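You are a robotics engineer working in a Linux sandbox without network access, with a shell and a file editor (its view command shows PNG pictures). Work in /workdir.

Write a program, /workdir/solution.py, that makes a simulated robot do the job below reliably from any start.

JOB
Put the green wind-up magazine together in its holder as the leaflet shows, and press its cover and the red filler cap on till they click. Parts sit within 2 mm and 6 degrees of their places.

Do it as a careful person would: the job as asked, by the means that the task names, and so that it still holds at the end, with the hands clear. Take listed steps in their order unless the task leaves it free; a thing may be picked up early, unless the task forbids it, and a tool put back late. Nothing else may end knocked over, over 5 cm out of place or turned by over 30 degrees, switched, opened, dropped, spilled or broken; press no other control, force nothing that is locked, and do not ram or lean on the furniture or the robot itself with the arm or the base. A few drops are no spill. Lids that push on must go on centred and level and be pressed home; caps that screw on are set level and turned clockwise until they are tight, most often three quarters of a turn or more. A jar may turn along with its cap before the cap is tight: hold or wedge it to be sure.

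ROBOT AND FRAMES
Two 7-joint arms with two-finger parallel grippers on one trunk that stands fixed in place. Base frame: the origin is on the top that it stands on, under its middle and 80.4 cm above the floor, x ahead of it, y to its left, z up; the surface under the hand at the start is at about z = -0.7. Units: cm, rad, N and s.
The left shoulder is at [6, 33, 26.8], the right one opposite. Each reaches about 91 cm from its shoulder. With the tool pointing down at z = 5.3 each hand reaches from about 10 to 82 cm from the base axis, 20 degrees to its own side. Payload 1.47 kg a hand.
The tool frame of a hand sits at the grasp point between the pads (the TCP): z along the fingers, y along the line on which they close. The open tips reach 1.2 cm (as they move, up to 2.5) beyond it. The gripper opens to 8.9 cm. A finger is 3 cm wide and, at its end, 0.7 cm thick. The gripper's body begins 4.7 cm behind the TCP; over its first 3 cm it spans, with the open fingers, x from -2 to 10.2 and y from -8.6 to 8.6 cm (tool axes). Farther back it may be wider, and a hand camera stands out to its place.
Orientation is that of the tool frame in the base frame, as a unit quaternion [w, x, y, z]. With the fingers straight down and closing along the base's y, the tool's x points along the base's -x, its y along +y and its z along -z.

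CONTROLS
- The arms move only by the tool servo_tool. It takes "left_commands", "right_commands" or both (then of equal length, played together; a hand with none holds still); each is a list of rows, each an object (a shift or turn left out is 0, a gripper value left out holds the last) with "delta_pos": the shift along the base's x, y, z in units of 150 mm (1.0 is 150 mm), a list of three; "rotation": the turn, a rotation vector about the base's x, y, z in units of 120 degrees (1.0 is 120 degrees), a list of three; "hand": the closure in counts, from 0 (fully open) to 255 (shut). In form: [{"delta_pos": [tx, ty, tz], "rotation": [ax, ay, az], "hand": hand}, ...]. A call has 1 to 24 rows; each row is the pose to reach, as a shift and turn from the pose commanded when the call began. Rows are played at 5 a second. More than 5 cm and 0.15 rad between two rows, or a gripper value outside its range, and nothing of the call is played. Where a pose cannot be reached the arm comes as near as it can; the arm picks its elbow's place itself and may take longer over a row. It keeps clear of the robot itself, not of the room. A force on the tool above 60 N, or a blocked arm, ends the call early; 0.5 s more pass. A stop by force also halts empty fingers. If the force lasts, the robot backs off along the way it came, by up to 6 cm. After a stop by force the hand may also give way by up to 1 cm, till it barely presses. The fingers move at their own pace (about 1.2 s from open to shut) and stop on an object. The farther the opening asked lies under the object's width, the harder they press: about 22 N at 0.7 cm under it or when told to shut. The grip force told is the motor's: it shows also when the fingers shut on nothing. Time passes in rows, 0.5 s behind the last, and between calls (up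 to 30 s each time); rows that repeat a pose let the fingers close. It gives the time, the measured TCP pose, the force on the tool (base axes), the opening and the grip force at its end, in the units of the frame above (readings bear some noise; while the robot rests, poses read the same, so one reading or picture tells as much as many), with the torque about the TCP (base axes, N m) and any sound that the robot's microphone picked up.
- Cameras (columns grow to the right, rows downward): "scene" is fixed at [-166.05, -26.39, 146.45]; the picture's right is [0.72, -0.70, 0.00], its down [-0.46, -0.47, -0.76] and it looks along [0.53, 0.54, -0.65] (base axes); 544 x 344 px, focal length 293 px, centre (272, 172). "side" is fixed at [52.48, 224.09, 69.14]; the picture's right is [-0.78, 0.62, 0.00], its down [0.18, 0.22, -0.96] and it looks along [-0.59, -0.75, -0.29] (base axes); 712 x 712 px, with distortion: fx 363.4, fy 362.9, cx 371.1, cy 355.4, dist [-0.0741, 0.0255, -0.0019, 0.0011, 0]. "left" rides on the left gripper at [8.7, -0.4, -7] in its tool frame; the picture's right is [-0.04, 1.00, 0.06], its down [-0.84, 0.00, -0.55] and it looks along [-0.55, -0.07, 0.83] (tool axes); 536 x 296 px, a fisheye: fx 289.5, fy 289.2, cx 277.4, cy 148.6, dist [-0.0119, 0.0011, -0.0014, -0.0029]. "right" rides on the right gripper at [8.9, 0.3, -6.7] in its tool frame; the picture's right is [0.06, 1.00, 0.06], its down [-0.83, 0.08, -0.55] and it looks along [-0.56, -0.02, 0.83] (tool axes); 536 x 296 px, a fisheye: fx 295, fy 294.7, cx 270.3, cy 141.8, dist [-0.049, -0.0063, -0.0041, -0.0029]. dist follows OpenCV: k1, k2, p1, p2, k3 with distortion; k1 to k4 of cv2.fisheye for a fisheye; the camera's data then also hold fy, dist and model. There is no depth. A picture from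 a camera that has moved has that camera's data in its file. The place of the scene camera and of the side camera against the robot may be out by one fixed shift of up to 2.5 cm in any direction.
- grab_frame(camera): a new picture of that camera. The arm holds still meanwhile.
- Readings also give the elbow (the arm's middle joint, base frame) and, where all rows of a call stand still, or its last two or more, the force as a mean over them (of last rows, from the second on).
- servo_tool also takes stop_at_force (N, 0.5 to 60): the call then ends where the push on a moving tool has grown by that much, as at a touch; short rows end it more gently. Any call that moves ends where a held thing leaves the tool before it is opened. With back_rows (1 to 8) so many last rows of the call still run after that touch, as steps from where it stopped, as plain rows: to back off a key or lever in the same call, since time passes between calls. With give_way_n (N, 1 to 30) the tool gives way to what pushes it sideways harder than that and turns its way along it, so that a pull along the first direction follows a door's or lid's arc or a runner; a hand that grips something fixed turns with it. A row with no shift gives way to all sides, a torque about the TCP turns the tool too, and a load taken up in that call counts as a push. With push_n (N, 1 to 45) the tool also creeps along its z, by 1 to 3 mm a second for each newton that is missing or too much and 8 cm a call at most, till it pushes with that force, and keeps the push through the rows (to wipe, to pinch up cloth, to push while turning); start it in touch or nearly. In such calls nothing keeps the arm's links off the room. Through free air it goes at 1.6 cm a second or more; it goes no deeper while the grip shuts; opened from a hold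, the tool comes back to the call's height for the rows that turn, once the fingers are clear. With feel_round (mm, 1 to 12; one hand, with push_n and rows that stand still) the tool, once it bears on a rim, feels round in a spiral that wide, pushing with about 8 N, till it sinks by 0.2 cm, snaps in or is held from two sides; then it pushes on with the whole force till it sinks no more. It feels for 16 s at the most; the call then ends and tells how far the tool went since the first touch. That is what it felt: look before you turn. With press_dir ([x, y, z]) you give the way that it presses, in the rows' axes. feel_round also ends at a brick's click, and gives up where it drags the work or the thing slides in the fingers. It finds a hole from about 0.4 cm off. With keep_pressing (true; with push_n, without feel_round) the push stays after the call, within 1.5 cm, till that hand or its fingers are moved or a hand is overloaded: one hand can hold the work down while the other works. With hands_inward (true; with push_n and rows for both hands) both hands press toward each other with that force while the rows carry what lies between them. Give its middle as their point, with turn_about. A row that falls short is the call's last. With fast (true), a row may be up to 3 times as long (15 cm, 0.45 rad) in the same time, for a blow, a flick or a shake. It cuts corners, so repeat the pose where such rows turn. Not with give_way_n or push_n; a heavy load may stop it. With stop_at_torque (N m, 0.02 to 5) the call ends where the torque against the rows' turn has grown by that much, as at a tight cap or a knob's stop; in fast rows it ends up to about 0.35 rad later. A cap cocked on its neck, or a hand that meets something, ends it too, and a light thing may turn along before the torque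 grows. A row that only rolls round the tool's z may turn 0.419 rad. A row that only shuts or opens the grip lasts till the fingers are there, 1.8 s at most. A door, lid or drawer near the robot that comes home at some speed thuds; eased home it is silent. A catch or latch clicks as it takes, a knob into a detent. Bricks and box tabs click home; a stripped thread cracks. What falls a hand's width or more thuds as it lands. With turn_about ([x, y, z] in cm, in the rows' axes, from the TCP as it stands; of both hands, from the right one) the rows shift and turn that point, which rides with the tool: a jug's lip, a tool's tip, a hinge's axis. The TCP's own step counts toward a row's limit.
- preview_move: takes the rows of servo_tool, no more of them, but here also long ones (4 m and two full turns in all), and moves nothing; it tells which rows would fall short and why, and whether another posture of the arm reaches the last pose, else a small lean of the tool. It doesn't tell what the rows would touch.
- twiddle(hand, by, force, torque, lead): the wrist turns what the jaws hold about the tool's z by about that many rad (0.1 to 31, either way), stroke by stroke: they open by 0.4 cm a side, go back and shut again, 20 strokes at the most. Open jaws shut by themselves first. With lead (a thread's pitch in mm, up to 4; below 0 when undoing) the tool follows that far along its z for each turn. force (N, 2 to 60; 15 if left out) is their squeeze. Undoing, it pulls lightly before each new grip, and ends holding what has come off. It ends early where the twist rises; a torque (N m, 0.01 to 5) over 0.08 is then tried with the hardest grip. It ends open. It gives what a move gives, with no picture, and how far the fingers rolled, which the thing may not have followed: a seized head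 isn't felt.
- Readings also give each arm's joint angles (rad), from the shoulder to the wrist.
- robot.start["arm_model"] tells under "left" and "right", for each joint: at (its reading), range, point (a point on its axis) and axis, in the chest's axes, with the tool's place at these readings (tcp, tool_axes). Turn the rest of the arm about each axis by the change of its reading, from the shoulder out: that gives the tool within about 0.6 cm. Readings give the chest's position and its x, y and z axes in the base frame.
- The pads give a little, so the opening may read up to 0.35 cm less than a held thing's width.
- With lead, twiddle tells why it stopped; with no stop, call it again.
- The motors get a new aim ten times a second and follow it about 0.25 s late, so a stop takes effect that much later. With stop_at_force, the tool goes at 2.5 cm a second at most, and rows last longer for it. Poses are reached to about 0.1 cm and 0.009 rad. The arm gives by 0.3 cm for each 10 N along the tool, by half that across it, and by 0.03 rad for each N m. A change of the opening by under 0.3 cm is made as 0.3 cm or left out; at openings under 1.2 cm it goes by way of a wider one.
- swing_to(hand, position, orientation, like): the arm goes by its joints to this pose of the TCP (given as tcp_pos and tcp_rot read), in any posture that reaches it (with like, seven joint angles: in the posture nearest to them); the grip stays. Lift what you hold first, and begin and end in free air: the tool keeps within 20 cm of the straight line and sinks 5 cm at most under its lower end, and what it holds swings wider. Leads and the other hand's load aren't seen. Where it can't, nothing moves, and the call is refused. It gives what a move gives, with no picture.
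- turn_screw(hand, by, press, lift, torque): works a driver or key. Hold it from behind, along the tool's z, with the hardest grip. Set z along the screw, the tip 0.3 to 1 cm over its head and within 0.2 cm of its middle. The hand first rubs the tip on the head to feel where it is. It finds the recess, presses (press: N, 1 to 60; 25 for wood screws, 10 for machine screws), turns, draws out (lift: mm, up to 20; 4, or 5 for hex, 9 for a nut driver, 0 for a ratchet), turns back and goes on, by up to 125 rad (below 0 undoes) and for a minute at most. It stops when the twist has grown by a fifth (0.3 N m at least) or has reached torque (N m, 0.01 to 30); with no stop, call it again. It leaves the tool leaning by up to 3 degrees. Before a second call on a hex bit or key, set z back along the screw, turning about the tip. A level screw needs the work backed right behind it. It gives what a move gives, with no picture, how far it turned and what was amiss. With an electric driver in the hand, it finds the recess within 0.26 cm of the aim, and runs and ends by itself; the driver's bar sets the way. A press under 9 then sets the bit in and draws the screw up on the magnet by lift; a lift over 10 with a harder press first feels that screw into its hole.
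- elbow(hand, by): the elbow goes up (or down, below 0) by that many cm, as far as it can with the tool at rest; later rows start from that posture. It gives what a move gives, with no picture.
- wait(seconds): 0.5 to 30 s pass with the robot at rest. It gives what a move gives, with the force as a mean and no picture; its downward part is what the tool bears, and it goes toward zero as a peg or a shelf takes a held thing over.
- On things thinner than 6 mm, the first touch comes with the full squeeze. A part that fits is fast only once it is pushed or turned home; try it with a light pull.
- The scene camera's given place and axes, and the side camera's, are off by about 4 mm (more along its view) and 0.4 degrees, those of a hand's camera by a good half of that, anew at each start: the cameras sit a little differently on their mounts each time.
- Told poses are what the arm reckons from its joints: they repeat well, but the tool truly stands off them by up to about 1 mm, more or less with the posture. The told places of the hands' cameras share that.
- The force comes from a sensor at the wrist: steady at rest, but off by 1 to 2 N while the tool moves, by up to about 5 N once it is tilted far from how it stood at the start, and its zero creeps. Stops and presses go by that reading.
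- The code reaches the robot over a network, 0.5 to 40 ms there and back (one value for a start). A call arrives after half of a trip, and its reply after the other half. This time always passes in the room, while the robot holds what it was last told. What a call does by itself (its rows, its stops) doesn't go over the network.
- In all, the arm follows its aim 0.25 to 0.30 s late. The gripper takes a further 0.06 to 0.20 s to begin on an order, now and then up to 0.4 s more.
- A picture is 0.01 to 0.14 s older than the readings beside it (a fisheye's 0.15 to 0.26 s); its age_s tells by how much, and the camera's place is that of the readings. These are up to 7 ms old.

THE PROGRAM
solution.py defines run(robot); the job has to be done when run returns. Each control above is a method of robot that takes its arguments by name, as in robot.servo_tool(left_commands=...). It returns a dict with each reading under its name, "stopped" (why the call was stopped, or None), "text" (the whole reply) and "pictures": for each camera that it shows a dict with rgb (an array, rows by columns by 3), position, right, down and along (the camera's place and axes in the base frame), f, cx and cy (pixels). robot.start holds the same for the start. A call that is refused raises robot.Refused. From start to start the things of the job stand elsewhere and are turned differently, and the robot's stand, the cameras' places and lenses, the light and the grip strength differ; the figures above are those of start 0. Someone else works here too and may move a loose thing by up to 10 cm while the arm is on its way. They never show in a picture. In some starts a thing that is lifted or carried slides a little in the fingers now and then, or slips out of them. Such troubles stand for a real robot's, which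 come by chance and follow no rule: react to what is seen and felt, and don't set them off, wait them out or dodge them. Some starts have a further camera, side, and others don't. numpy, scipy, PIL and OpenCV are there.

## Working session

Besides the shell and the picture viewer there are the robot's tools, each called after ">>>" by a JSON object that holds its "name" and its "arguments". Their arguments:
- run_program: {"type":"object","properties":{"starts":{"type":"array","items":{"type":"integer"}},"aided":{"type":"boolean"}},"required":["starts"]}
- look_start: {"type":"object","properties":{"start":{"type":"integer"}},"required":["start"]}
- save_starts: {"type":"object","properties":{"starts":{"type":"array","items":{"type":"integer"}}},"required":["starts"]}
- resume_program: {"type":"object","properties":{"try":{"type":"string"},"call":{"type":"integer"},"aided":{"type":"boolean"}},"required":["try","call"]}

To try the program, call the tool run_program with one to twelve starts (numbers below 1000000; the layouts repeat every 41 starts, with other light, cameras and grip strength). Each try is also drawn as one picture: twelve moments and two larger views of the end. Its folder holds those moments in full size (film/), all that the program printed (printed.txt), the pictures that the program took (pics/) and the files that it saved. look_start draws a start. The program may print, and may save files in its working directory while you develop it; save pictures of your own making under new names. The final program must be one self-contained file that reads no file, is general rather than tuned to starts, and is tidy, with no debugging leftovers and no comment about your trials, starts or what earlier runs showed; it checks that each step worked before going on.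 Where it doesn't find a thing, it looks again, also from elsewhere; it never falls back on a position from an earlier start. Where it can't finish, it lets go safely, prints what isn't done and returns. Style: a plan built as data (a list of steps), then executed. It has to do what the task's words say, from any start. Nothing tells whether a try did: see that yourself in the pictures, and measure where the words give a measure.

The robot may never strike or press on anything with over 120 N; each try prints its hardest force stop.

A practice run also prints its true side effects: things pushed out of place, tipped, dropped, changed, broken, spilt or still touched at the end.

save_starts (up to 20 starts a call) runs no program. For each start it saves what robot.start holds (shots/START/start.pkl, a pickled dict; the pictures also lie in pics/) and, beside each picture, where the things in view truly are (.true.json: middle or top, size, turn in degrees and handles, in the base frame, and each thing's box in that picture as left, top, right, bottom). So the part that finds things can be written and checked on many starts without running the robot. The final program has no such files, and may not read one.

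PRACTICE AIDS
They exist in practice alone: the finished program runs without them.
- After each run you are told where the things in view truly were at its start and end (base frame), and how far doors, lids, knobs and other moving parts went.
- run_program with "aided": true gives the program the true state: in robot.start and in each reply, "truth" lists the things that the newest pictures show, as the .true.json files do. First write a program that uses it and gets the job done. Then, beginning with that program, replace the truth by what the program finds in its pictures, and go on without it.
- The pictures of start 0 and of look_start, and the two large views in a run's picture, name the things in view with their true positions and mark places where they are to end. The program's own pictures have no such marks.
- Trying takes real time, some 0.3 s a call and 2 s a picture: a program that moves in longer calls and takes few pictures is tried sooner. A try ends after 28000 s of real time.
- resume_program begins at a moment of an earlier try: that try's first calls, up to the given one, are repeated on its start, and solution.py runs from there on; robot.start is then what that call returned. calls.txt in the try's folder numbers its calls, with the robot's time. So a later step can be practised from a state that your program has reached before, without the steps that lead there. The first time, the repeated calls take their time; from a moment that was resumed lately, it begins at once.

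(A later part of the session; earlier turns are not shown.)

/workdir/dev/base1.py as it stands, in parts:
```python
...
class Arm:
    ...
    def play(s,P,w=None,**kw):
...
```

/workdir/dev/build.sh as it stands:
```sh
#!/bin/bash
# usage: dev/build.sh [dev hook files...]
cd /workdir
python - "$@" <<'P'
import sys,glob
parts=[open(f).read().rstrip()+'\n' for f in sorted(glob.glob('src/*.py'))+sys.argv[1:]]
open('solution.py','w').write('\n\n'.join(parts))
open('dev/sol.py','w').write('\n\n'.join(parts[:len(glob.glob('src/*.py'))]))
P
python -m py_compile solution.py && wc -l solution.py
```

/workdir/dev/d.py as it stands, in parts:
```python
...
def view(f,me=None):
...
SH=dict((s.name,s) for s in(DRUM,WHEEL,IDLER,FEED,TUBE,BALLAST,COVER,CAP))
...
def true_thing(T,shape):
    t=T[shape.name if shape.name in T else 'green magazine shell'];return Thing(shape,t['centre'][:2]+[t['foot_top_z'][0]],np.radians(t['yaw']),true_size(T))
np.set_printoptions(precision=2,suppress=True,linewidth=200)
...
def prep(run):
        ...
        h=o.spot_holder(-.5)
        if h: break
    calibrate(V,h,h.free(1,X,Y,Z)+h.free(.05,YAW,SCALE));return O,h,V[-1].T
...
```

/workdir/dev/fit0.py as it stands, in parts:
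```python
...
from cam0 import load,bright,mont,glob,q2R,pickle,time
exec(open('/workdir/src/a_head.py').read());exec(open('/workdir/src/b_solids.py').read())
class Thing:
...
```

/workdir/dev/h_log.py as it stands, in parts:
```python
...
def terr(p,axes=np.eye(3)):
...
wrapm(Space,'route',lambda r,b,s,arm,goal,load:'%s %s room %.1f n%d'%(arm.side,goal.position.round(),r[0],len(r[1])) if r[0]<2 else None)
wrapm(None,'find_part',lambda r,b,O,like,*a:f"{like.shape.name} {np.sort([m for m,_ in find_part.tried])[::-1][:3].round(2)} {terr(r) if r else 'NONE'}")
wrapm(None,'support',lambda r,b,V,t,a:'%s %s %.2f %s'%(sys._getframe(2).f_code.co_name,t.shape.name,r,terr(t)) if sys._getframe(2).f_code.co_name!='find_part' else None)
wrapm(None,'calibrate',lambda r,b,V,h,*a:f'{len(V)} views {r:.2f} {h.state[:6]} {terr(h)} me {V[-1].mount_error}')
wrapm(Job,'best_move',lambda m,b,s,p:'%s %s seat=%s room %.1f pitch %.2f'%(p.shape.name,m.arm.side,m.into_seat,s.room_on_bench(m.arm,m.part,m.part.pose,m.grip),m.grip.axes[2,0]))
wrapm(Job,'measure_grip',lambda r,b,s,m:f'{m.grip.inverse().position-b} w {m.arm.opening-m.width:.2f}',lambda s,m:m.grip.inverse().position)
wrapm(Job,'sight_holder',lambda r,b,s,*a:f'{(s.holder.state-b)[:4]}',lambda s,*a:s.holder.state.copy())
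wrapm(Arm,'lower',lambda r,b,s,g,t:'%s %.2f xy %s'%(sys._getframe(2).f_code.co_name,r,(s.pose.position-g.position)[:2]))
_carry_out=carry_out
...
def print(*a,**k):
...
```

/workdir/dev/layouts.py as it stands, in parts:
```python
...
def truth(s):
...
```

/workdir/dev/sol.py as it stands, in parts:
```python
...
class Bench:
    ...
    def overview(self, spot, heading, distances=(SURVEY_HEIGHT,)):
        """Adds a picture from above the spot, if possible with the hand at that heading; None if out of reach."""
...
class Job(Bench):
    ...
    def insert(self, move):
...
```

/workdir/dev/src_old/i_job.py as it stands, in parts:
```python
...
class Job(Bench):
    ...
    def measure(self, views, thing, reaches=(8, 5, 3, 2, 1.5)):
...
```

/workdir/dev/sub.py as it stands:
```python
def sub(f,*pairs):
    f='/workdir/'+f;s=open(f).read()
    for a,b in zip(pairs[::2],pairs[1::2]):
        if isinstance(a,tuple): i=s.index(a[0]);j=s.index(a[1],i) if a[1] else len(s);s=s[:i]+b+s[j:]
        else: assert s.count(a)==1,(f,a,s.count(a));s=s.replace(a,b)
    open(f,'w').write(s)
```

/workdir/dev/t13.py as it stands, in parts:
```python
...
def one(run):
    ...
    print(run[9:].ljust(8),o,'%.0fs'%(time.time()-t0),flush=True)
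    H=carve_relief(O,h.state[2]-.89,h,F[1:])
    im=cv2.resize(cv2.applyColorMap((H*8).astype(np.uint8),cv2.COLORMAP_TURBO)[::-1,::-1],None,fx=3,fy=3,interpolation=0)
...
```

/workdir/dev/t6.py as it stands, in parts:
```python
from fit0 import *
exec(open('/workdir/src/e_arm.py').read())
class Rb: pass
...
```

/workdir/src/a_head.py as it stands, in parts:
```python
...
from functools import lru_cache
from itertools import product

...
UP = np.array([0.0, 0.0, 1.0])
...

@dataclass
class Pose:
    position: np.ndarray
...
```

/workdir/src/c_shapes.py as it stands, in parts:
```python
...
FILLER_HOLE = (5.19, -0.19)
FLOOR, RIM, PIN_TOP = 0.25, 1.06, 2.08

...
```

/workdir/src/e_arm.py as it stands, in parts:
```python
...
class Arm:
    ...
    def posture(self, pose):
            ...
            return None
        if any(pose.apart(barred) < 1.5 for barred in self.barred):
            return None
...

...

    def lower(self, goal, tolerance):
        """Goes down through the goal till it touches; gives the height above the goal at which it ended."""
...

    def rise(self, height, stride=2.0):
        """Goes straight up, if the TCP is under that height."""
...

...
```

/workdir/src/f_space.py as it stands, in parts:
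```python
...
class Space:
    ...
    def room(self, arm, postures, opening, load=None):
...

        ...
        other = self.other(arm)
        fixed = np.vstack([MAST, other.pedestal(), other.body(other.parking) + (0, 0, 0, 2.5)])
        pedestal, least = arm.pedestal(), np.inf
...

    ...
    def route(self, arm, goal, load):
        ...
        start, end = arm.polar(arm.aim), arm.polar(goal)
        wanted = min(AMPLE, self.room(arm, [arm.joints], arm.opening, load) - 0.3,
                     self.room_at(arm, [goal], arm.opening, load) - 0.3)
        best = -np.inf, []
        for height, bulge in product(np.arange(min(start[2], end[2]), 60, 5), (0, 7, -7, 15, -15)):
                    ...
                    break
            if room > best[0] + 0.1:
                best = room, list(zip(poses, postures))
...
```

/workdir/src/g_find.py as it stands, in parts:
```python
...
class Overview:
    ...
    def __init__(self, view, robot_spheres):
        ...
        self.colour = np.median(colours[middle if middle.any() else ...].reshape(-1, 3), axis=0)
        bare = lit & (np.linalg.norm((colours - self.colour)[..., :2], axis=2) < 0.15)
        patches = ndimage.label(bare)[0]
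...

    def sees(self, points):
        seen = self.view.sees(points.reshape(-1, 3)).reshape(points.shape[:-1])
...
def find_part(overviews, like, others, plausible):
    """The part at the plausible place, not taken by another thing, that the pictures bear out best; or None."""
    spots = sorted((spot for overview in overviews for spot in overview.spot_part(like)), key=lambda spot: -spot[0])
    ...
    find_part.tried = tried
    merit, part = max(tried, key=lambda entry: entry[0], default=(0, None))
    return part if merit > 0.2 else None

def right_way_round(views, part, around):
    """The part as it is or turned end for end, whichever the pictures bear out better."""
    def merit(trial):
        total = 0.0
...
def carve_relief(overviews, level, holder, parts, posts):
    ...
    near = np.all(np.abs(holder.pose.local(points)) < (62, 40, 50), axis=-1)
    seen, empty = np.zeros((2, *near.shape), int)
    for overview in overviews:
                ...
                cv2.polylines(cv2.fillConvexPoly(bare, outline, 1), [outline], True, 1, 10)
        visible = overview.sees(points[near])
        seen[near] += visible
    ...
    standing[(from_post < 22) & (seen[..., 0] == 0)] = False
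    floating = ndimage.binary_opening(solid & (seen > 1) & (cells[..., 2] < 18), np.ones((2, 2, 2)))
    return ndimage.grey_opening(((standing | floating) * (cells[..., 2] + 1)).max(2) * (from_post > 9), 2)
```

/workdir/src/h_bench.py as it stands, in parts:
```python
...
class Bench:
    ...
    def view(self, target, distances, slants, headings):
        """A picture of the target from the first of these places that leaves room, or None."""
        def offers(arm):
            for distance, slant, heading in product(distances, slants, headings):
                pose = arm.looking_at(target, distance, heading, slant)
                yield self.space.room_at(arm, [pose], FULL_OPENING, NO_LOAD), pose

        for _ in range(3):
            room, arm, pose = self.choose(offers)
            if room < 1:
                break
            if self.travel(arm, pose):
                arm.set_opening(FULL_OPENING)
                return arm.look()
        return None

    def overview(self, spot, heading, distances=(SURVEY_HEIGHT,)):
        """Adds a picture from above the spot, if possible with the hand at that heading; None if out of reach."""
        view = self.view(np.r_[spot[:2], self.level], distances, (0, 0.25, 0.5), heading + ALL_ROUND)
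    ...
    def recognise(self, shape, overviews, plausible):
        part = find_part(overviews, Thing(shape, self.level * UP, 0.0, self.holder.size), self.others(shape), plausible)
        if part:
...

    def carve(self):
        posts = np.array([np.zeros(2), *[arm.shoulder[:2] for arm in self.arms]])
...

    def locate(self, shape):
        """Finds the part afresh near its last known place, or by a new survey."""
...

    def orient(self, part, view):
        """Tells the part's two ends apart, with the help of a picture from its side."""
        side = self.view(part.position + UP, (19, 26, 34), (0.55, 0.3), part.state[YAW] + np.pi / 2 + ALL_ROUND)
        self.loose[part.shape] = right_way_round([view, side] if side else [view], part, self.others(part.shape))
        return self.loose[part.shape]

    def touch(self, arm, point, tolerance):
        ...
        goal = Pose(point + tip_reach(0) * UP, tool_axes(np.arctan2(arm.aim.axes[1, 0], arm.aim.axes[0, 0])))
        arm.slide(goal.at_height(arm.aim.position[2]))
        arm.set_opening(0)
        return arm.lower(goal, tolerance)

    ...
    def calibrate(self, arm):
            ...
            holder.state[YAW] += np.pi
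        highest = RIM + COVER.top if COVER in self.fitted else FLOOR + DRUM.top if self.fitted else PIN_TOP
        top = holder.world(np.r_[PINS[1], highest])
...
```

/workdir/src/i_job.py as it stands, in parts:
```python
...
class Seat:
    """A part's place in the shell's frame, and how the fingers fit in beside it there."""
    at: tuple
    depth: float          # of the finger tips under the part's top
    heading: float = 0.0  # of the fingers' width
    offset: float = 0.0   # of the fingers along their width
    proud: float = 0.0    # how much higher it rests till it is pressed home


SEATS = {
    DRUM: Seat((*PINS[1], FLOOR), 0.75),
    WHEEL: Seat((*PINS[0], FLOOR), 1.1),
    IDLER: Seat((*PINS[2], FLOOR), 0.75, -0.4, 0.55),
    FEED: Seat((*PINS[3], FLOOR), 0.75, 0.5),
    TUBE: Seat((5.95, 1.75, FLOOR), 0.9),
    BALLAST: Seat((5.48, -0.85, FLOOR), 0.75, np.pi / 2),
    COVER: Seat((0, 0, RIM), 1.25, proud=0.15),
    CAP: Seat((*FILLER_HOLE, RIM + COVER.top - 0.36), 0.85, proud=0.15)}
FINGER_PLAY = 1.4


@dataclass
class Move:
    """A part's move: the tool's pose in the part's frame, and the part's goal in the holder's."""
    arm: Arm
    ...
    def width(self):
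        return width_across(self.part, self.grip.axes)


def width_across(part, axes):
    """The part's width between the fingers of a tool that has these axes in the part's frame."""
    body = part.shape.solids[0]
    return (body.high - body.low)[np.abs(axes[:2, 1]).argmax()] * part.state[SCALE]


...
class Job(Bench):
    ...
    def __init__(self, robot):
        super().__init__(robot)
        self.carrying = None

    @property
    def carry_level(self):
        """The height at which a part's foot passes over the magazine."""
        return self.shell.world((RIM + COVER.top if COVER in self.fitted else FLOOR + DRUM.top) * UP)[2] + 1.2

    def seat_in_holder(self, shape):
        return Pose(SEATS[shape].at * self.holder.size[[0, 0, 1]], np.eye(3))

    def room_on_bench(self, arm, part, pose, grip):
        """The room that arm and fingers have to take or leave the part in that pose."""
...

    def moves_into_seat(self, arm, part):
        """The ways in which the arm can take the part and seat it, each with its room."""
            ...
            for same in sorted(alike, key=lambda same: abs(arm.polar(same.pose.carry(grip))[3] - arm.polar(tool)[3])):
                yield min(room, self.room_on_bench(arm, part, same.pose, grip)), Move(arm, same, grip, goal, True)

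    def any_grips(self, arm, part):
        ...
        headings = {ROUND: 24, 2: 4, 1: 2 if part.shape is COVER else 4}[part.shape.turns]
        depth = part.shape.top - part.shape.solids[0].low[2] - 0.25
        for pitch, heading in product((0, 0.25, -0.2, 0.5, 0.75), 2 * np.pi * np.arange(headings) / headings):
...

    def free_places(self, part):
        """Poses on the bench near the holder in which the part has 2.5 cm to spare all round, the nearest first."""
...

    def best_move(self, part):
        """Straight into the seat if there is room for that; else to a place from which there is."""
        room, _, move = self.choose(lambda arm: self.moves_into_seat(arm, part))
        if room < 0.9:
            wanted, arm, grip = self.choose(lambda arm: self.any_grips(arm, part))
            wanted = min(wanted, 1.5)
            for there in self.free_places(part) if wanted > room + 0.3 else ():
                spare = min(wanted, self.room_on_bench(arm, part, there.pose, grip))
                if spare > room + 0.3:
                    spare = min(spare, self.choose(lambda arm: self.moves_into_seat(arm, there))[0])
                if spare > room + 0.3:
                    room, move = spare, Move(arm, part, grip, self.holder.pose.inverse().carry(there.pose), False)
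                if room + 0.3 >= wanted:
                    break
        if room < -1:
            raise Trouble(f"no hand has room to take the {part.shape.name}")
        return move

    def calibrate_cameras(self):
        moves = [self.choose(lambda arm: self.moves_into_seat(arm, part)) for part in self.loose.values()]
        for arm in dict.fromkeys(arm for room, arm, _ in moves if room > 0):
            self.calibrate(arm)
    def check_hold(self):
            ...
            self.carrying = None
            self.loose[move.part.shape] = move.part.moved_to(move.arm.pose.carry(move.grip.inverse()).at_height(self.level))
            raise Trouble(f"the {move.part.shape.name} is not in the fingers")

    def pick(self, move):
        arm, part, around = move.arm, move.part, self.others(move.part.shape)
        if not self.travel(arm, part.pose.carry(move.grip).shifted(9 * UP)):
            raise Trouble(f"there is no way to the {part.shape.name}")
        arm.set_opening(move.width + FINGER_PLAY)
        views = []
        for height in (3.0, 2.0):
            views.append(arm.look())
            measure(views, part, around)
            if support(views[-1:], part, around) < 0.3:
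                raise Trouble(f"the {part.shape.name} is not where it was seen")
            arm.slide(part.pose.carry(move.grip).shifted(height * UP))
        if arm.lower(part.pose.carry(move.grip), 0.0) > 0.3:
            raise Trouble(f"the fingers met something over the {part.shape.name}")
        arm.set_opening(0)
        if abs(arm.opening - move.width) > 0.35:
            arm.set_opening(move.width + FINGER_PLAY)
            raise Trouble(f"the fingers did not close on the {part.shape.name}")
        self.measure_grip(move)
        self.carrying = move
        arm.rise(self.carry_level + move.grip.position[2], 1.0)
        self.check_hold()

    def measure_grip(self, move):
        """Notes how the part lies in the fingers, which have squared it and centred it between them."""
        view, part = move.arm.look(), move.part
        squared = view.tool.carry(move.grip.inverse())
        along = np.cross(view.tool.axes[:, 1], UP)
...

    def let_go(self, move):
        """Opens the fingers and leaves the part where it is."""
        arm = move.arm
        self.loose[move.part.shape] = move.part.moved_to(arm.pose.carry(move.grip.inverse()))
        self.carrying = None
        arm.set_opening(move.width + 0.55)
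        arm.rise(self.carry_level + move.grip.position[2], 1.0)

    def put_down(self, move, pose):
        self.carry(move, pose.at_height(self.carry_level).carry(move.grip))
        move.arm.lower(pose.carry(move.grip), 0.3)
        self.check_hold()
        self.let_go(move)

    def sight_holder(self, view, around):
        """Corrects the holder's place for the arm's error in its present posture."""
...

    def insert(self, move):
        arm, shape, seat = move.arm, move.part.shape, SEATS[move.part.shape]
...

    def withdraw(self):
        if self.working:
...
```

View /workdir/dev/c.png

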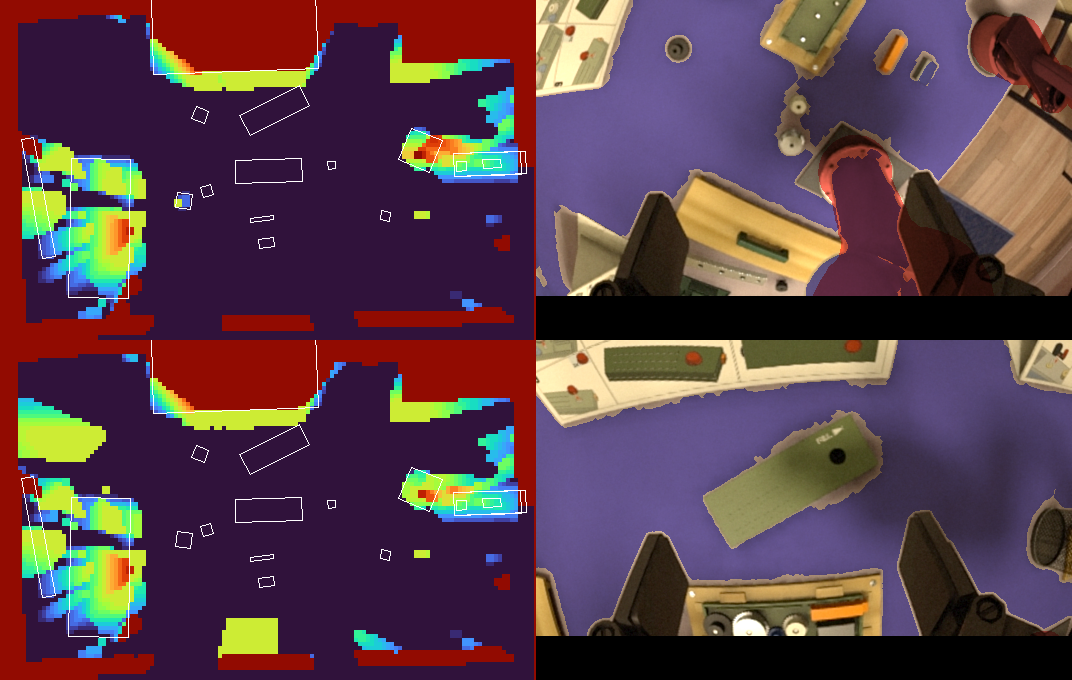

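```bash
cd /workdir && python - <<'P'
import sys;sys.path.insert(0,'dev')
from d import *
from layouts import truth
N={}
for s in range(41):
    T=truth(s)
    for n,t in T.items():
        if n in SH or 'shell' in n or 'centre' not in t: continue
        Q=turn(np.radians(t['yaw'])*UP)[:2,:2]
        d=min([np.linalg.norm((np.abs((np.array(T[p]['centre'][:2])-t['centre'][:2])@Q)-np.array(t['size'][:2])/2).clip(0)) for p in SH if p in T],default=99)
        N.setdefault(n,[]).append((d,t['foot_top_z'][1]))
for n,v in N.items(): v=np.array(v);print(n,len(v),'top %.0f'%v[:,1].max(),'nearest part',np.sort(v[:,0])[:6].round(1))
from sub import sub
sub('src/g_find.py',('        bare = lit & (np','    def sees('),'''        self.chroma = np.linalg.norm((colours - self.colour)[..., :2], axis=2)
        patches = ndimage.label(lit & (self.chroma < 0.15))[0]
        areas = np.bincount(patches.ravel(), weights=patches.ravel() > 0)
        self.bare = ndimage.binary_dilation(areas[patches] > 0.2 * areas.max(), iterations=3).astype(np.uint8)

''','''    seen, empty = np.zeros((2, *near.shape), int)''','''    seen, empty, pale = np.zeros((3, *near.shape), int)''',
('        visible = overview.sees(points[near])','    solid = '),'''        visible, pixels = overview.sees(points[near]), view.project(points[near])
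        seen[near] += visible
        empty[near] += visible * sample(bare, pixels, cv2.INTER_NEAREST)
        pale[near] += visible & (sample(overview.chroma, pixels) < 0.3)
''','''    floating = ndimage.binary_opening(solid & (seen > 1) & (cells[..., 2] < 18), np.ones((2, 2, 2)))''',
'''    # The coloured cap of a clear bottle seems to float.
    floating = ndimage.binary_opening(solid & (seen > 1) & (pale == 0) & (cells[..., 2] < 18), np.ones((2, 2, 2)))''')
P
dev/build.sh; OMP_NUM_THREADS=1 OPENBLAS_NUM_THREADS=1; sed -i 's/H=carve_relief(O,h.state\[2\]-.89,h,F\[1:\])/H=carve_relief(O,h.state[2]-.89,h,F[1:],np.array([[0,0],[6,33],[6,-33]]))/' dev/t13.py; sed -i 's/        if h: break/        if h and support([o.view],h,[in_holder(h)])>.3: break/' dev/d.py; OMP_NUM_THREADS=1 OPENBLAS_NUM_THREADS=1 python dev/t13.py | cut -c1-125
```

```text
magazine leaflet 37 top 30 nearest part [4.  4.1 4.4 4.8 5.1 5.2]
wooden roof 20 top 4 nearest part [5.1 6.3 6.8 6.9 7.1 7.4]
pen pot 21 top 10 nearest part [ 6.7 10.4 10.5 10.7 11.7 12.4]
brass thumb nut 22 top 6 nearest part [17.7 20.5 20.6 21.6 22.3 22.8]
black crank 16 top 7 nearest part [21.  24.7 26.4 26.6 26.8 28.1]
grey loader cover 15 top 4 nearest part [13.7 16.9 18.3 19.3 19.7 20.7]
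blue loader body 10 top 6 nearest part [13.7 18.3 19.4 20.7 21.9 23.1]
loader leaflet 11 top 29 nearest part [17.  17.5 18.  19.4 20.6 21.2]
yellow pellet bottle 23 top 14 nearest part [ 7.2  9.2  9.5  9.8 10.3 10.3]
target rail 6 top 1 nearest part [30.3 33.2 34.7 34.8 36.4 43. ]
black clamp nut 2 top 2 nearest part [41.6 44.2]
1452 solution.py
start0    |  0.74  0.36 |  0.54  0.21 |  0.71 -0.08 |  0.59 -1.00 |  0.65  0.29 |  0.50  0.34 |  0.49  0.45 |  0.57  0.40 8s
start27   |  0.67  0.24 |  0.62  0.17 |  0.72  0.07 |  0.60 -1.00 |  0.67  0.25 |  0.46  0.32 |  0.60  0.29 |  0.59  0.27 8s
start1    |  0.66  0.36 |  0.64  0.33 |  0.72 -0.02 |  0.62 -1.00 |  0.63  0.21 |  0.59  0.36 |  0.57  0.32 |  0.55  0.38 8s
start2    |  0.69  0.35 |  0.60  0.35 |  0.76  0.04 |  0.63 -1.00 |  0.67  0.21 |  0.51  0.31 |  0.62  0.36 |  0.57  0.39 8s
start29   |  0.59  0.21 |  0.57  0.23 |  0.62 -0.11 |  0.58 -1.00 |  0.57  0.36 |  0.49  0.32 |  0.46  0.28 |  0.52  0.23 9s
start3    |  0.45  0.27 |  0.53  0.28 |  0.52 -1.00 |  0.48 -1.00 |  0.56  0.21 |  0.50  0.24 |  0.45  0.14 |  0.35  0.23 8s
start4    |  0.73  0.36 |  0.62  0.29 |  0.75 -0.06 |  0.65 -1.00 |  0.65  0.49 |  0.56  0.38 |  0.55  0.34 |  0.59  0.26 8s
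start31   |  0.49  0.30 |  0.55  0.22 |  0.66 -0.15 |  0.58 -0.06 |  0.61  0.33 |  0.53  0.34 |  0.50  0.37 |  0.60  0.23 10s
start5    |  0.65  0.34 |  0.56  0.31 |  0.71  0.17 |  0.63 -1.00 |  0.62  0.21 |  0.63  0.31 |  0.45  0.29 |  0.37  0.27 7s
start6    |  0.53  0.19 |  0.52  0.19 |  0.18 -1.00 |  0.56 -1.00 |  0.58  0.20 |  0.54  0.20 |  0.42  0.25 |  0.43  0.32 8s
start7    |  0.73  0.41 |  0.60  0.13 |  0.71 -0.09 |  0.59 -0.15 |  0.66  0.40 |  0.57  0.21 |  0.42  0.24 |  0.44  0.34 10s
start8    |  0.72  0.29 |  0.56  0.11 |  0.74 -0.08 |  0.63 -0.16 |  0.65  0.22 |  0.59  0.39 |  0.58  0.31 |  0.54  0.35 8s
start9    |  0.70  0.37 |  0.68  0.27 |  0.75  0.24 |  0.60  0.00 |  0.63  0.26 |  0.59  0.37 |  0.71  0.32 |  0.64  0.34 8s
start5    |  0.56  0.40 |  0.56  0.33 |  0.70  0.27 |  0.63 -1.00 |  0.63  0.22 |  0.63  0.27 |  0.53  0.35 |  0.41  0.33 8s
```

View /workdir/dev/a.png

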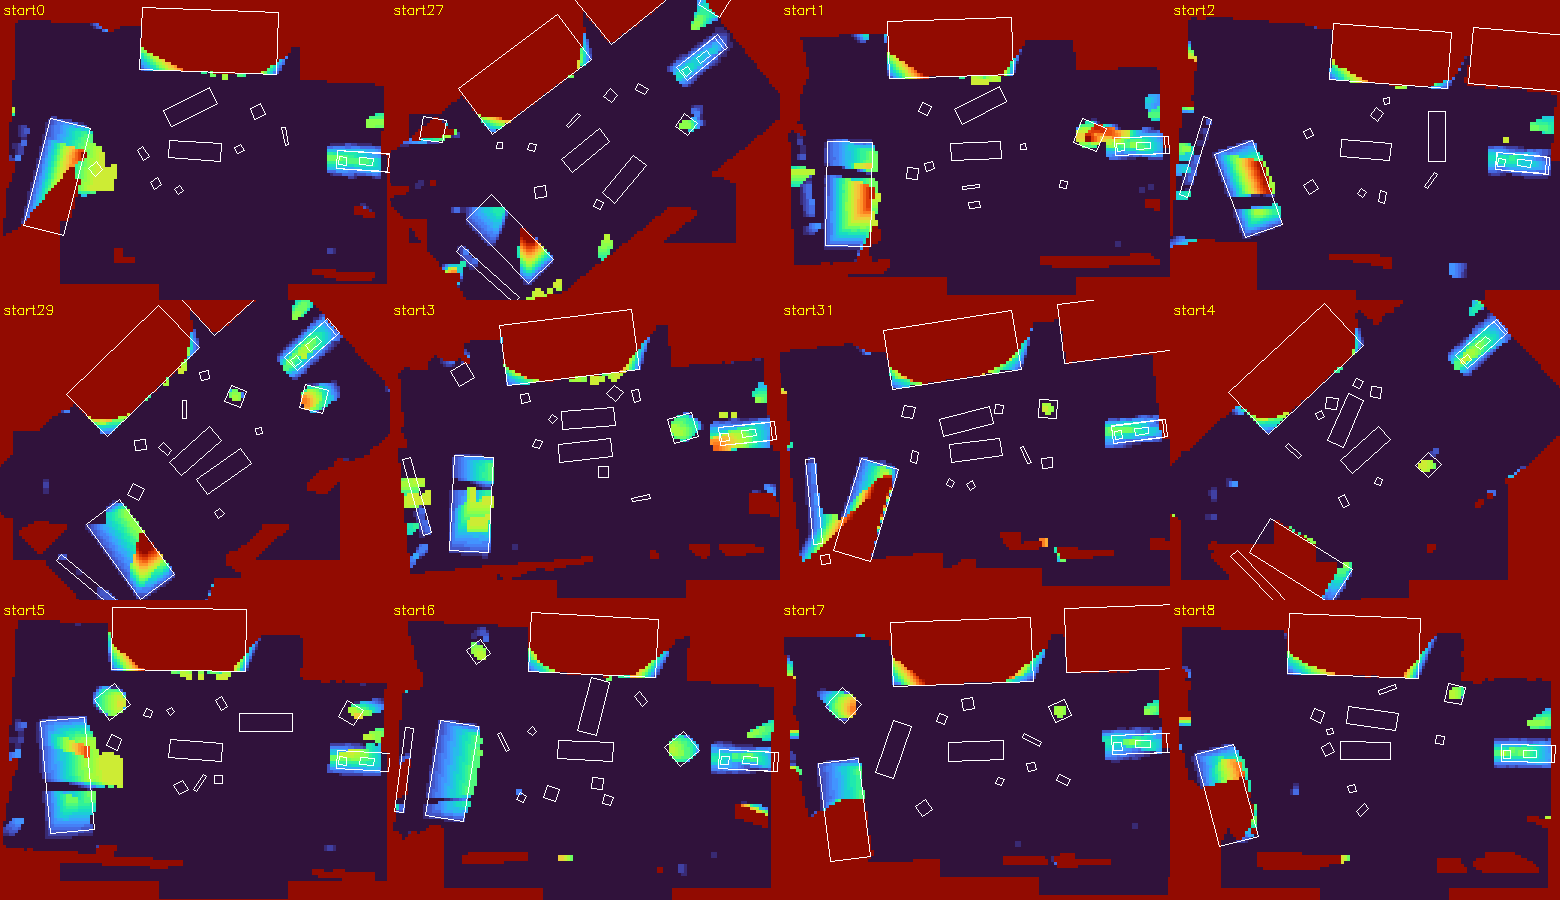

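```bash
cd /workdir && python - <<'P'
import sys;sys.path.insert(0,'dev')
from sub import sub
sub('src/e_arm.py',('    def lower(','    def rise('),'''    def lower(self, goal, beyond, slack=0.3):
        """Goes down through the goal till it touches, twice if it stops short; gives the height left over the goal."""
        for _ in range(2):
            self.slide(goal.shifted(-beyond * UP), 0.15, stop_at_force=3.5)
            if self.pose.position[2] < goal.position[2] + slack:
                break
        return self.pose.position[2] - goal.position[2]

''','pose.apart(barred) < 1.5','pose.apart(barred) < 5')
sub('src/f_space.py',('        wanted = min(AMPLE, self.room','        best = -np.inf, []'),'''        wanted = min(self.room(arm, [arm.joints], arm.opening, load), self.room_at(arm, [goal], arm.opening, load))
        wanted = min(AMPLE, wanted - 0.12 * abs(wanted) - 0.02)
''','if room > best[0] + 0.1:','if room > best[0] + 0.03:',
'np.vstack([MAST, other.pedestal(), other.body(other.parking) + (0, 0, 0, 2.5)])','np.vstack([MAST, np.vstack([other.pedestal(), other.body(other.parking)]) + (0, 0, 0, 2.5)])')
sub('src/g_find.py','''bear out best; or None."""''','''bear out best, with its merit."""''',
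('    merit, part = max(tried','\n\ndef right_way'),'''    return max(tried, key=lambda entry: entry[0], default=(0.0, None))
''',
'def right_way_round(','''def best_lie(views, guesses, around):
    """Lets each guess at a part shift and tilt freely; gives the one that the pictures bear out best, with its support."""
    for guess in guesses:
        unknowns = guess.free(1, X, Y, Z) + guess.free(0.3, ROLL, NOD) + guess.free(0.3, YAW) * (guess.shape.turns < ROUND)
        fit(views, [guess], unknowns, (10, 8, 6, 4, 3, 2, 1.5), around)
    return max(((support(views, guess, around), guess) for guess in guesses), key=lambda entry: entry[0])


def right_way_round(''')
sub('src/h_bench.py',('        def offers(arm):\n            for distance, slant','    def overview('),'''        def offers(arm):
            for distance, heading in product(distances, headings):
                pose = arm.looking_at(target, distance, heading, slant)
                yield self.space.room_at(arm, [pose], FULL_OPENING, NO_LOAD), pose

        for slant in slants:
            for _ in range(3):
                room, arm, pose = self.choose(offers)
                if room < 1:
                    break
                if self.travel(arm, pose):
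                    arm.set_opening(FULL_OPENING)
                    return arm.look()
        return None

''',
('        part = find_part(overviews','    def carve('),'''        """Notes where the part lies on the bench, if the pictures show it; gives how well they do."""
        merit, part = find_part(overviews, Thing(shape, self.level * UP, 0.0, self.holder.size), self.others(shape), plausible)
        self.loose.pop(shape, None)
        if merit > 0.12:
            self.loose[shape] = part
        return merit

''',
('    def locate(','    def orient('),'''    def perched(self, pose):
        return pose.position[2] > self.level + 0.6 or pose.axes[2, 2] < 0.995

    def locate(self, shape):
        """Finds the part afresh near its last known place, or by a new survey."""
        if shape not in self.loose:
            self.survey()
        if shape not in self.loose:
            raise Trouble(f"the {shape.name} was not found")
        last, overviews, merit = self.loose[shape], [], 0.0
        heading = self.holder.state[YAW] + np.pi / 2 + len(self.overviews) % 2 * np.pi
        for quarter, distances in ((0, (30, 38, SURVEY_HEIGHT)), (np.pi / 2, (38, SURVEY_HEIGHT))):
            if merit < 0.42:
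                overviews += filter(None, [self.overview(last.position, heading + quarter, distances)])
                merit = self.recognise(shape, overviews, lambda at: np.linalg.norm(at - last.position) < 15)
        if merit < 0.42 and self.holder.covers(last.position, 4):
            self.find_perched(last, overviews)
        if shape not in self.loose:
            raise Trouble(f"the {shape.name} is not near where it was")
        self.carve()
        if shape.turns == 1 and not self.perched(self.loose[shape].pose):
            self.orient(self.loose[shape], overviews[-1].view)
        return self.loose[shape]

    def find_perched(self, last, overviews):
        """Looks from three sides for a part that lies somewhere on the holder or the magazine."""
        target = np.r_[last.position[:2], self.holder.state[Z] + 1.5]
        views = [self.view(target, (20, 27), (0.5, 0.25), self.holder.state[YAW] + side + ALL_ROUND[[0, 2, 3, 6, 7]])
                 for side in (1.2, 3.3, 5.1)]
        guesses = [last]
        for overview, height in product(overviews, (0, RIM, PIN_TOP)):
            spots = overview.spot_part(Thing(last.shape, self.holder.world(height * UP), 0.0, last.size))
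            guesses += [part for _, _, part in spots if self.holder.covers(part.position, 2)][:3]
        if last.shape.turns == 1:
            guesses += [guess.moved_to(guess.pose.turned(np.pi)) for guess in guesses]
        merit, part = best_lie([*filter(None, views), *[overview.view for overview in overviews]], guesses, self.others(last.shape))
        if merit > 0.3:
            self.loose[last.shape] = part

''','''self.others(part.shape))
        return self.loose[part.shape]
''','''self.others(part.shape))
''',
'''        arm.slide(goal.at_height(arm.aim.position[2]))
        arm.set_opening(0)
        return arm.lower(goal, tolerance)''','''        arm.slide(goal.shifted(2.2 * UP))
        arm.set_opening(0)
        return arm.lower(goal, tolerance, tolerance)''',
'FLOOR + DRUM.top if self.fitted','BED + DRUM.top if self.fitted')
sub('src/c_shapes.py','FLOOR, RIM, PIN_TOP = 0.25, 1.06, 2.08','FLOOR, BED, RIM, PIN_TOP = 0.25, 0.33, 1.06, 2.08  # heights in the shell; the parts stand at BED')
sub('src/i_job.py',('    at: tuple','@dataclass\nclass Move'),'''    at: tuple
    depth: float          # of the finger tips under the part's top
    slack: float          # a part that stops higher than this has missed its seat
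    heading: float = 0.0  # of the fingers' width
    offset: float = 0.0   # of the fingers along their width
    proud: float = 0.0    # how much higher it rests till it is pressed home


SEATS = {
    DRUM: Seat((*PINS[1], BED), 0.8, 1.2),
    WHEEL: Seat((*PINS[0], BED), 1.1, 1.2),
    IDLER: Seat((*PINS[2], BED), 0.8, 1.2, -0.4, 0.55),
    FEED: Seat((*PINS[3], BED), 0.8, 1.2, 0.5),
    TUBE: Seat((5.95, 1.75, BED), 0.95, 0.3),
    BALLAST: Seat((5.48, -0.85, BED), 0.8, 0.3, np.pi / 2),
    COVER: Seat((0, 0, RIM), 1.3, 0.5, proud=0.2),
    CAP: Seat((*FILLER_HOLE, RIM + COVER.top - 0.36), 0.85, 0.6, proud=0.2)}
NUDGES = ((0.1, 0), (0, 0.08), (0, -0.08), (-0.1, 0), (0.16, 0.07), (0.16, -0.07))
WIDE_PLAY, CLOSE_PLAY = 1.4, 0.55  # of the open fingers round a part, on the bench and in the magazine


''',
'''        self.carrying = None

    @property
    def carry_level''','''        self.carrying = None
        self.clicks_before = {}

    @property
    def clicks(self):
        return sum(arm.clicks for arm in self.arms)

    @property
    def carry_level''','else FLOOR + DRUM.top) * UP)[2] + 1.2','else BED + DRUM.top) * UP)[2] + 1.1',
('    def room_on_bench(','    def moves_into_seat'),'''    def play(self, pose):
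        return CLOSE_PLAY if self.holder.covers(pose.position, 2) else WIDE_PLAY

    def room_to_grip(self, arm, part, pose, grip):
        """The room that arm and fingers have to take or leave the part in that pose."""
        tool, opening = pose.carry(grip), width_across(part, grip.axes) + self.play(pose)
        room = self.space.room_at(arm, [tool, tool.shifted(9 * UP)], opening)
        if room == -np.inf:
            return room
        near = [other.spheres() for other in self.others(part.shape) if np.linalg.norm(other.position - pose.position) < 17]
        gap = gap_between(tip_spheres(tool, opening), np.vstack([*near, MAST, *map(Arm.pedestal, self.arms)]))
        return min(room, max(6 * gap, gap))

''','min(room, self.room_on_bench(arm, part, same.pose, grip))','min(room, self.room_to_grip(arm, part, same.pose, grip))',
('        depth = part.shape.top -','    def free_places'),'''        deep = part.shape.top - part.shape.solids[0].low[2] - 0.25
        styles = [(deep, 0.9 * pitch, pitch) for pitch in (0, 0.25, -0.2, 0.5, 0.75)]
        styles += [(SEATS[part.shape].depth, offset, 0) for offset in (0, 0.55, -0.55)]
        for style, heading in product(styles, 2 * np.pi * np.arange(headings) / headings):
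            grip = grip_pose(part, heading, *style)
            yield self.room_to_grip(arm, part, part.pose, grip), grip

''',
('    def best_move(','    def calibrate_cameras'),'''    def best_move(self, part):
        """Straight into the seat if there is room for that; else to a place on the bench from which there is."""
        room, move = -np.inf, None
        if not self.perched(part.pose):
            room, _, move = self.choose(lambda arm: self.moves_into_seat(arm, part))
        if room < 0.9:
            wanted, arm, grip = self.choose(lambda arm: self.any_grips(arm, part))
            wanted = min(wanted, 1.5)
            for there in self.free_places(part):
                if room + 0.3 >= wanted:
                    break
                spare = min(wanted, self.room_to_grip(arm, part, there.pose, grip))
                if spare > room + 0.3:
                    spare = min(spare, self.choose(lambda arm: self.moves_into_seat(arm, there))[0])
                if spare > room + 0.3:
                    room, move = spare, Move(arm, part, grip, self.holder.pose.inverse().carry(there.pose), False)
        if room < -1:
            raise Trouble(f"no hand has room to take the {part.shape.name}")
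        return move

''',
('    def pick(','    def measure_grip'),'''    def pick(self, move):
        arm, part, around = move.arm, move.part, self.others(move.part.shape)
        opening, views = move.width + self.play(part.pose), []
        arm.set_opening(opening)
        if not self.travel(arm, part.pose.carry(move.grip).shifted(9 * UP)):
            raise Trouble(f"there is no way to the {part.shape.name}")
        for height in (3.0, 2.0):
            views.append(arm.look())
            measure(views, part, around)
            if support(views[-1:], part, around) < 0.3:
                raise Trouble(f"the {part.shape.name} is not where it was seen")
            arm.slide(part.pose.carry(move.grip.shifted(height * UP)))
        if arm.lower(part.pose.carry(move.grip), 0.0) > 0.3:
            raise Trouble(f"the fingers met something over the {part.shape.name}")
        arm.set_opening(0)
        if abs(arm.opening - move.width) > 0.3:
            arm.set_opening(max(opening, arm.opening + CLOSE_PLAY))
            raise Trouble(f"the fingers did not close on the {part.shape.name}")
        self.measure_grip(move)
        self.carrying = move
        self.lift(move)
        self.check_hold()

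    def lift(self, move):
        move.arm.rise(self.carry_level + move.grip.position[2], 1.0)

''',
('    def let_go(','    def sight_holder'),'''    def let_go(self, move):
        """Opens the fingers and leaves the part where it is."""
        self.loose[move.part.shape], self.carrying = move.held, None
        move.arm.set_opening(move.width + CLOSE_PLAY)
        self.lift(move)

    def put_down(self, move, pose):
        self.carry(move, pose.at_height(self.carry_level).carry(move.grip))
        move.arm.lower(pose.carry(move.grip), 0.6, 1.0)
        self.check_hold()
        self.let_go(move)

''',
('    def insert(','    def withdraw('),'''    def allow_for_slide(self, move, view):
        """Notes it if the part has slid down in the fingers."""
        held = move.held
        slide = max(np.arange(0, 1.0, 0.05), key=lambda slide: support([view], held.moved_to(held.pose.shifted(-slide * UP)), ()))
        if slide > 0.17:
            move.grip = move.grip.shifted(slide * UP)

    def line_up(self, move):
        """Brings the part over its seat, by way of a place from which the camera sees the shell."""
        def over_seat():
            return self.holder.pose.carry(move.goal).at_height(self.carry_level).carry(move.grip)

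        arm, shape = move.arm, move.part.shape
        asides = ((-2, 7.5, 0), (-2, -7.5, 0), (0, 0, 0)) if shape is COVER else ((-4, 0, 0), (-2, 0, 0), (0, 0, 0))
        lookouts = [over_seat().shifted(over_seat().axes @ aside) for aside in asides]
        self.carry(move, max(lookouts, key=lambda pose: min(1.0, self.space.room_at(arm, [pose], arm.opening))))
        view = arm.look()
        self.allow_for_slide(move, view)
        self.sight_holder(view, [*self.others(shape), move.held])
        arm.slide(over_seat(), 1.0)
        self.check_hold()

    def insert(self, move):
        def short():
            self.check_hold()
            return arm.pose.position[2] > goal.position[2] + seat.slack and self.clicks == self.clicks_before[shape]

        arm, shape, seat = move.arm, move.part.shape, SEATS[move.part.shape]
        self.clicks_before[shape] = self.clicks
        goal = self.holder.pose.carry(move.goal).carry(move.grip).shifted(seat.proud * UP)
        arm.lower(goal, 0.5, seat.slack)
        if short() and shape.turns == ROUND:
            arm.slide(arm.aim, rests=3, push_n=10, feel_round=3)
        for nudge in NUDGES:
            if short():
                nudged = goal.shifted(self.holder.pose.axes[:, :2] @ nudge)
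                arm.rise(arm.aim.position[2] + 0.3)
                arm.slide(nudged.at_height(arm.aim.position[2]))
                arm.lower(nudged, 0.5, np.inf)
        if short():
            raise Trouble(f"the {shape.name} did not go in")
        if shape is TUBE:  # Back against its stop, it leaves room for the cover's end wall.
            arm.slide(arm.aim.shifted(-0.15 * self.holder.pose.axes[:, 0]), 0.04, stop_at_force=2.5)
        self.let_go(move)

    def check_seated(self, arm, shape):
        """Feels the height of the part's top, and sees where it lies."""
        seat = SEATS[shape]
        seated = Thing(shape, self.shell.world(np.array(seat.at)), self.holder.state[YAW], self.holder.size)
        higher = self.touch(arm, seated.world(shape.top * UP) + seat.proud * UP, 0.35)
        arm.slide(arm.aim.shifted(6 * UP), 1.0, opening=FULL_OPENING)
        view = arm.look()
        part = self.loose[shape] = seated.moved_to(seated.pose.shifted((higher + seat.proud) * UP))
        self.sight_holder(view, self.things)
        measure([view], part, self.things, (5, 3, 2, 1.5))
        off = np.hypot(*(self.shell.local(part.position) - seat.at)[:2])
        if not -0.3 < higher < 0.2 or off > 0.2 or support([view], part, self.things) < 0.2:
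            raise Trouble(f"the {shape.name} does not sit in its place")
        del self.loose[shape]
        self.fitted[shape] = seated

    def seat(self, shape):
        """Takes the part to its seat, by way of a handier place if need be."""
        for _ in range(3):
            move = self.best_move(self.locate(shape))
            if move.into_seat or move.arm in self.holder_for:
                self.calibrate(move.arm)
            if not self.perched(move.part.pose):
                move.part.state[Z] = self.level
            self.pick(move)
            if move.into_seat:
                self.line_up(move)
                self.insert(move)
                self.check_seated(move.arm, shape)
                return
            self.put_down(move, self.holder.pose.carry(move.goal))
        raise Trouble(f"the {shape.name} could not be brought within reach of its seat")

    def press_home(self, shape):
        """Presses on the middle of the part till it clicks. One that would not click is first set on anew."""
        if shape not in self.fitted:
            self.seat(shape)
        arm, top = self.working, self.fitted[shape].world(shape.top * UP)
        self.hover(arm, top)
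        higher = self.touch(arm, top, 0.5)
        for _ in range(3):
            arm.slide(arm.aim, rests=12, push_n=45)
            higher = self.touch(arm, top, 0.5)
            if self.clicks > self.clicks_before[shape]:
                break
        arm.rise(top[2] + 6)
        if self.clicks == self.clicks_before[shape]:
            self.loose[shape] = self.fitted.pop(shape)
            raise Trouble(f"the {shape.name} did not click")
        if higher > 0.3:
            raise Trouble(f"the {shape.name} clicked but stands too high")

    def recover(self):
        """Sets what is held down on the bench, and lifts the hand off the work."""
        move = self.carrying
        if move:
            self.lift(move)
            places = (there.pose for there in self.free_places(move.held)
                      if self.room_to_grip(move.arm, move.part, there.pose, move.grip) >= 1.5)
            for pose in chain(islice(places, 3), [move.part.pose]):
                try:
                    self.put_down(move, pose)
                except Trouble as trouble:
                    print(f"Setting it down: {trouble}.")
                if not self.carrying:
                    break
            else:
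                move.arm.lower(move.arm.aim.at_height(self.level + move.grip.position[2]), 0.6)
                self.let_go(move)
        if self.working:
            self.working.rise(self.level + 11)

''',
'''self.grip.axes)

''','''self.grip.axes)

    @property
    def held(self):
        """The part where the fingers now have it."""
        return self.part.moved_to(self.arm.pose.carry(self.grip.inverse()))

''','move.part.moved_to(move.arm.pose.carry(move.grip.inverse()).at_height(self.level))','move.part.moved_to(move.held.pose.at_height(self.level))')
sub('src/a_head.py','from itertools import product','from itertools import chain, islice, product')
sub('dev/h_log.py',"{terr(r) if r else 'NONE'}","{terr(r[1]) if r[1] else 'NONE'}",'room_on_bench','room_to_grip','lambda r,b,s,g,t:','lambda r,b,s,g,*t:',"co_name!='find_part' else None)","co_name not in('find_part','<lambda>','<genexpr>') else None)\nwrapm(None,'best_lie',lambda r,b,V,G,a:'%d views %d guesses %.2f %s %s'%(len(V),len(G),r[0],r[1].state,terr(r[1])))\nwrapm(Job,'allow_for_slide',lambda r,b,s,m,v:'%.2f'%(m.grip.position[2]-b) if m.grip.position[2]!=b else None,lambda s,m,v:m.grip.position[2])\nwrapm(None,'measure',lambda r,b,V,p,*a:'seat off %s yaw %.3f'%((J[0].shell.local(p.position)-SEATS[p.shape].at),wrap(p.state[3]-J[0].holder.state[3])) if sys._getframe(2).f_code.co_name=='check_seated' else None)")
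P
dev/build.sh dev/h_log.py
```

```text
1608 solution.py
```

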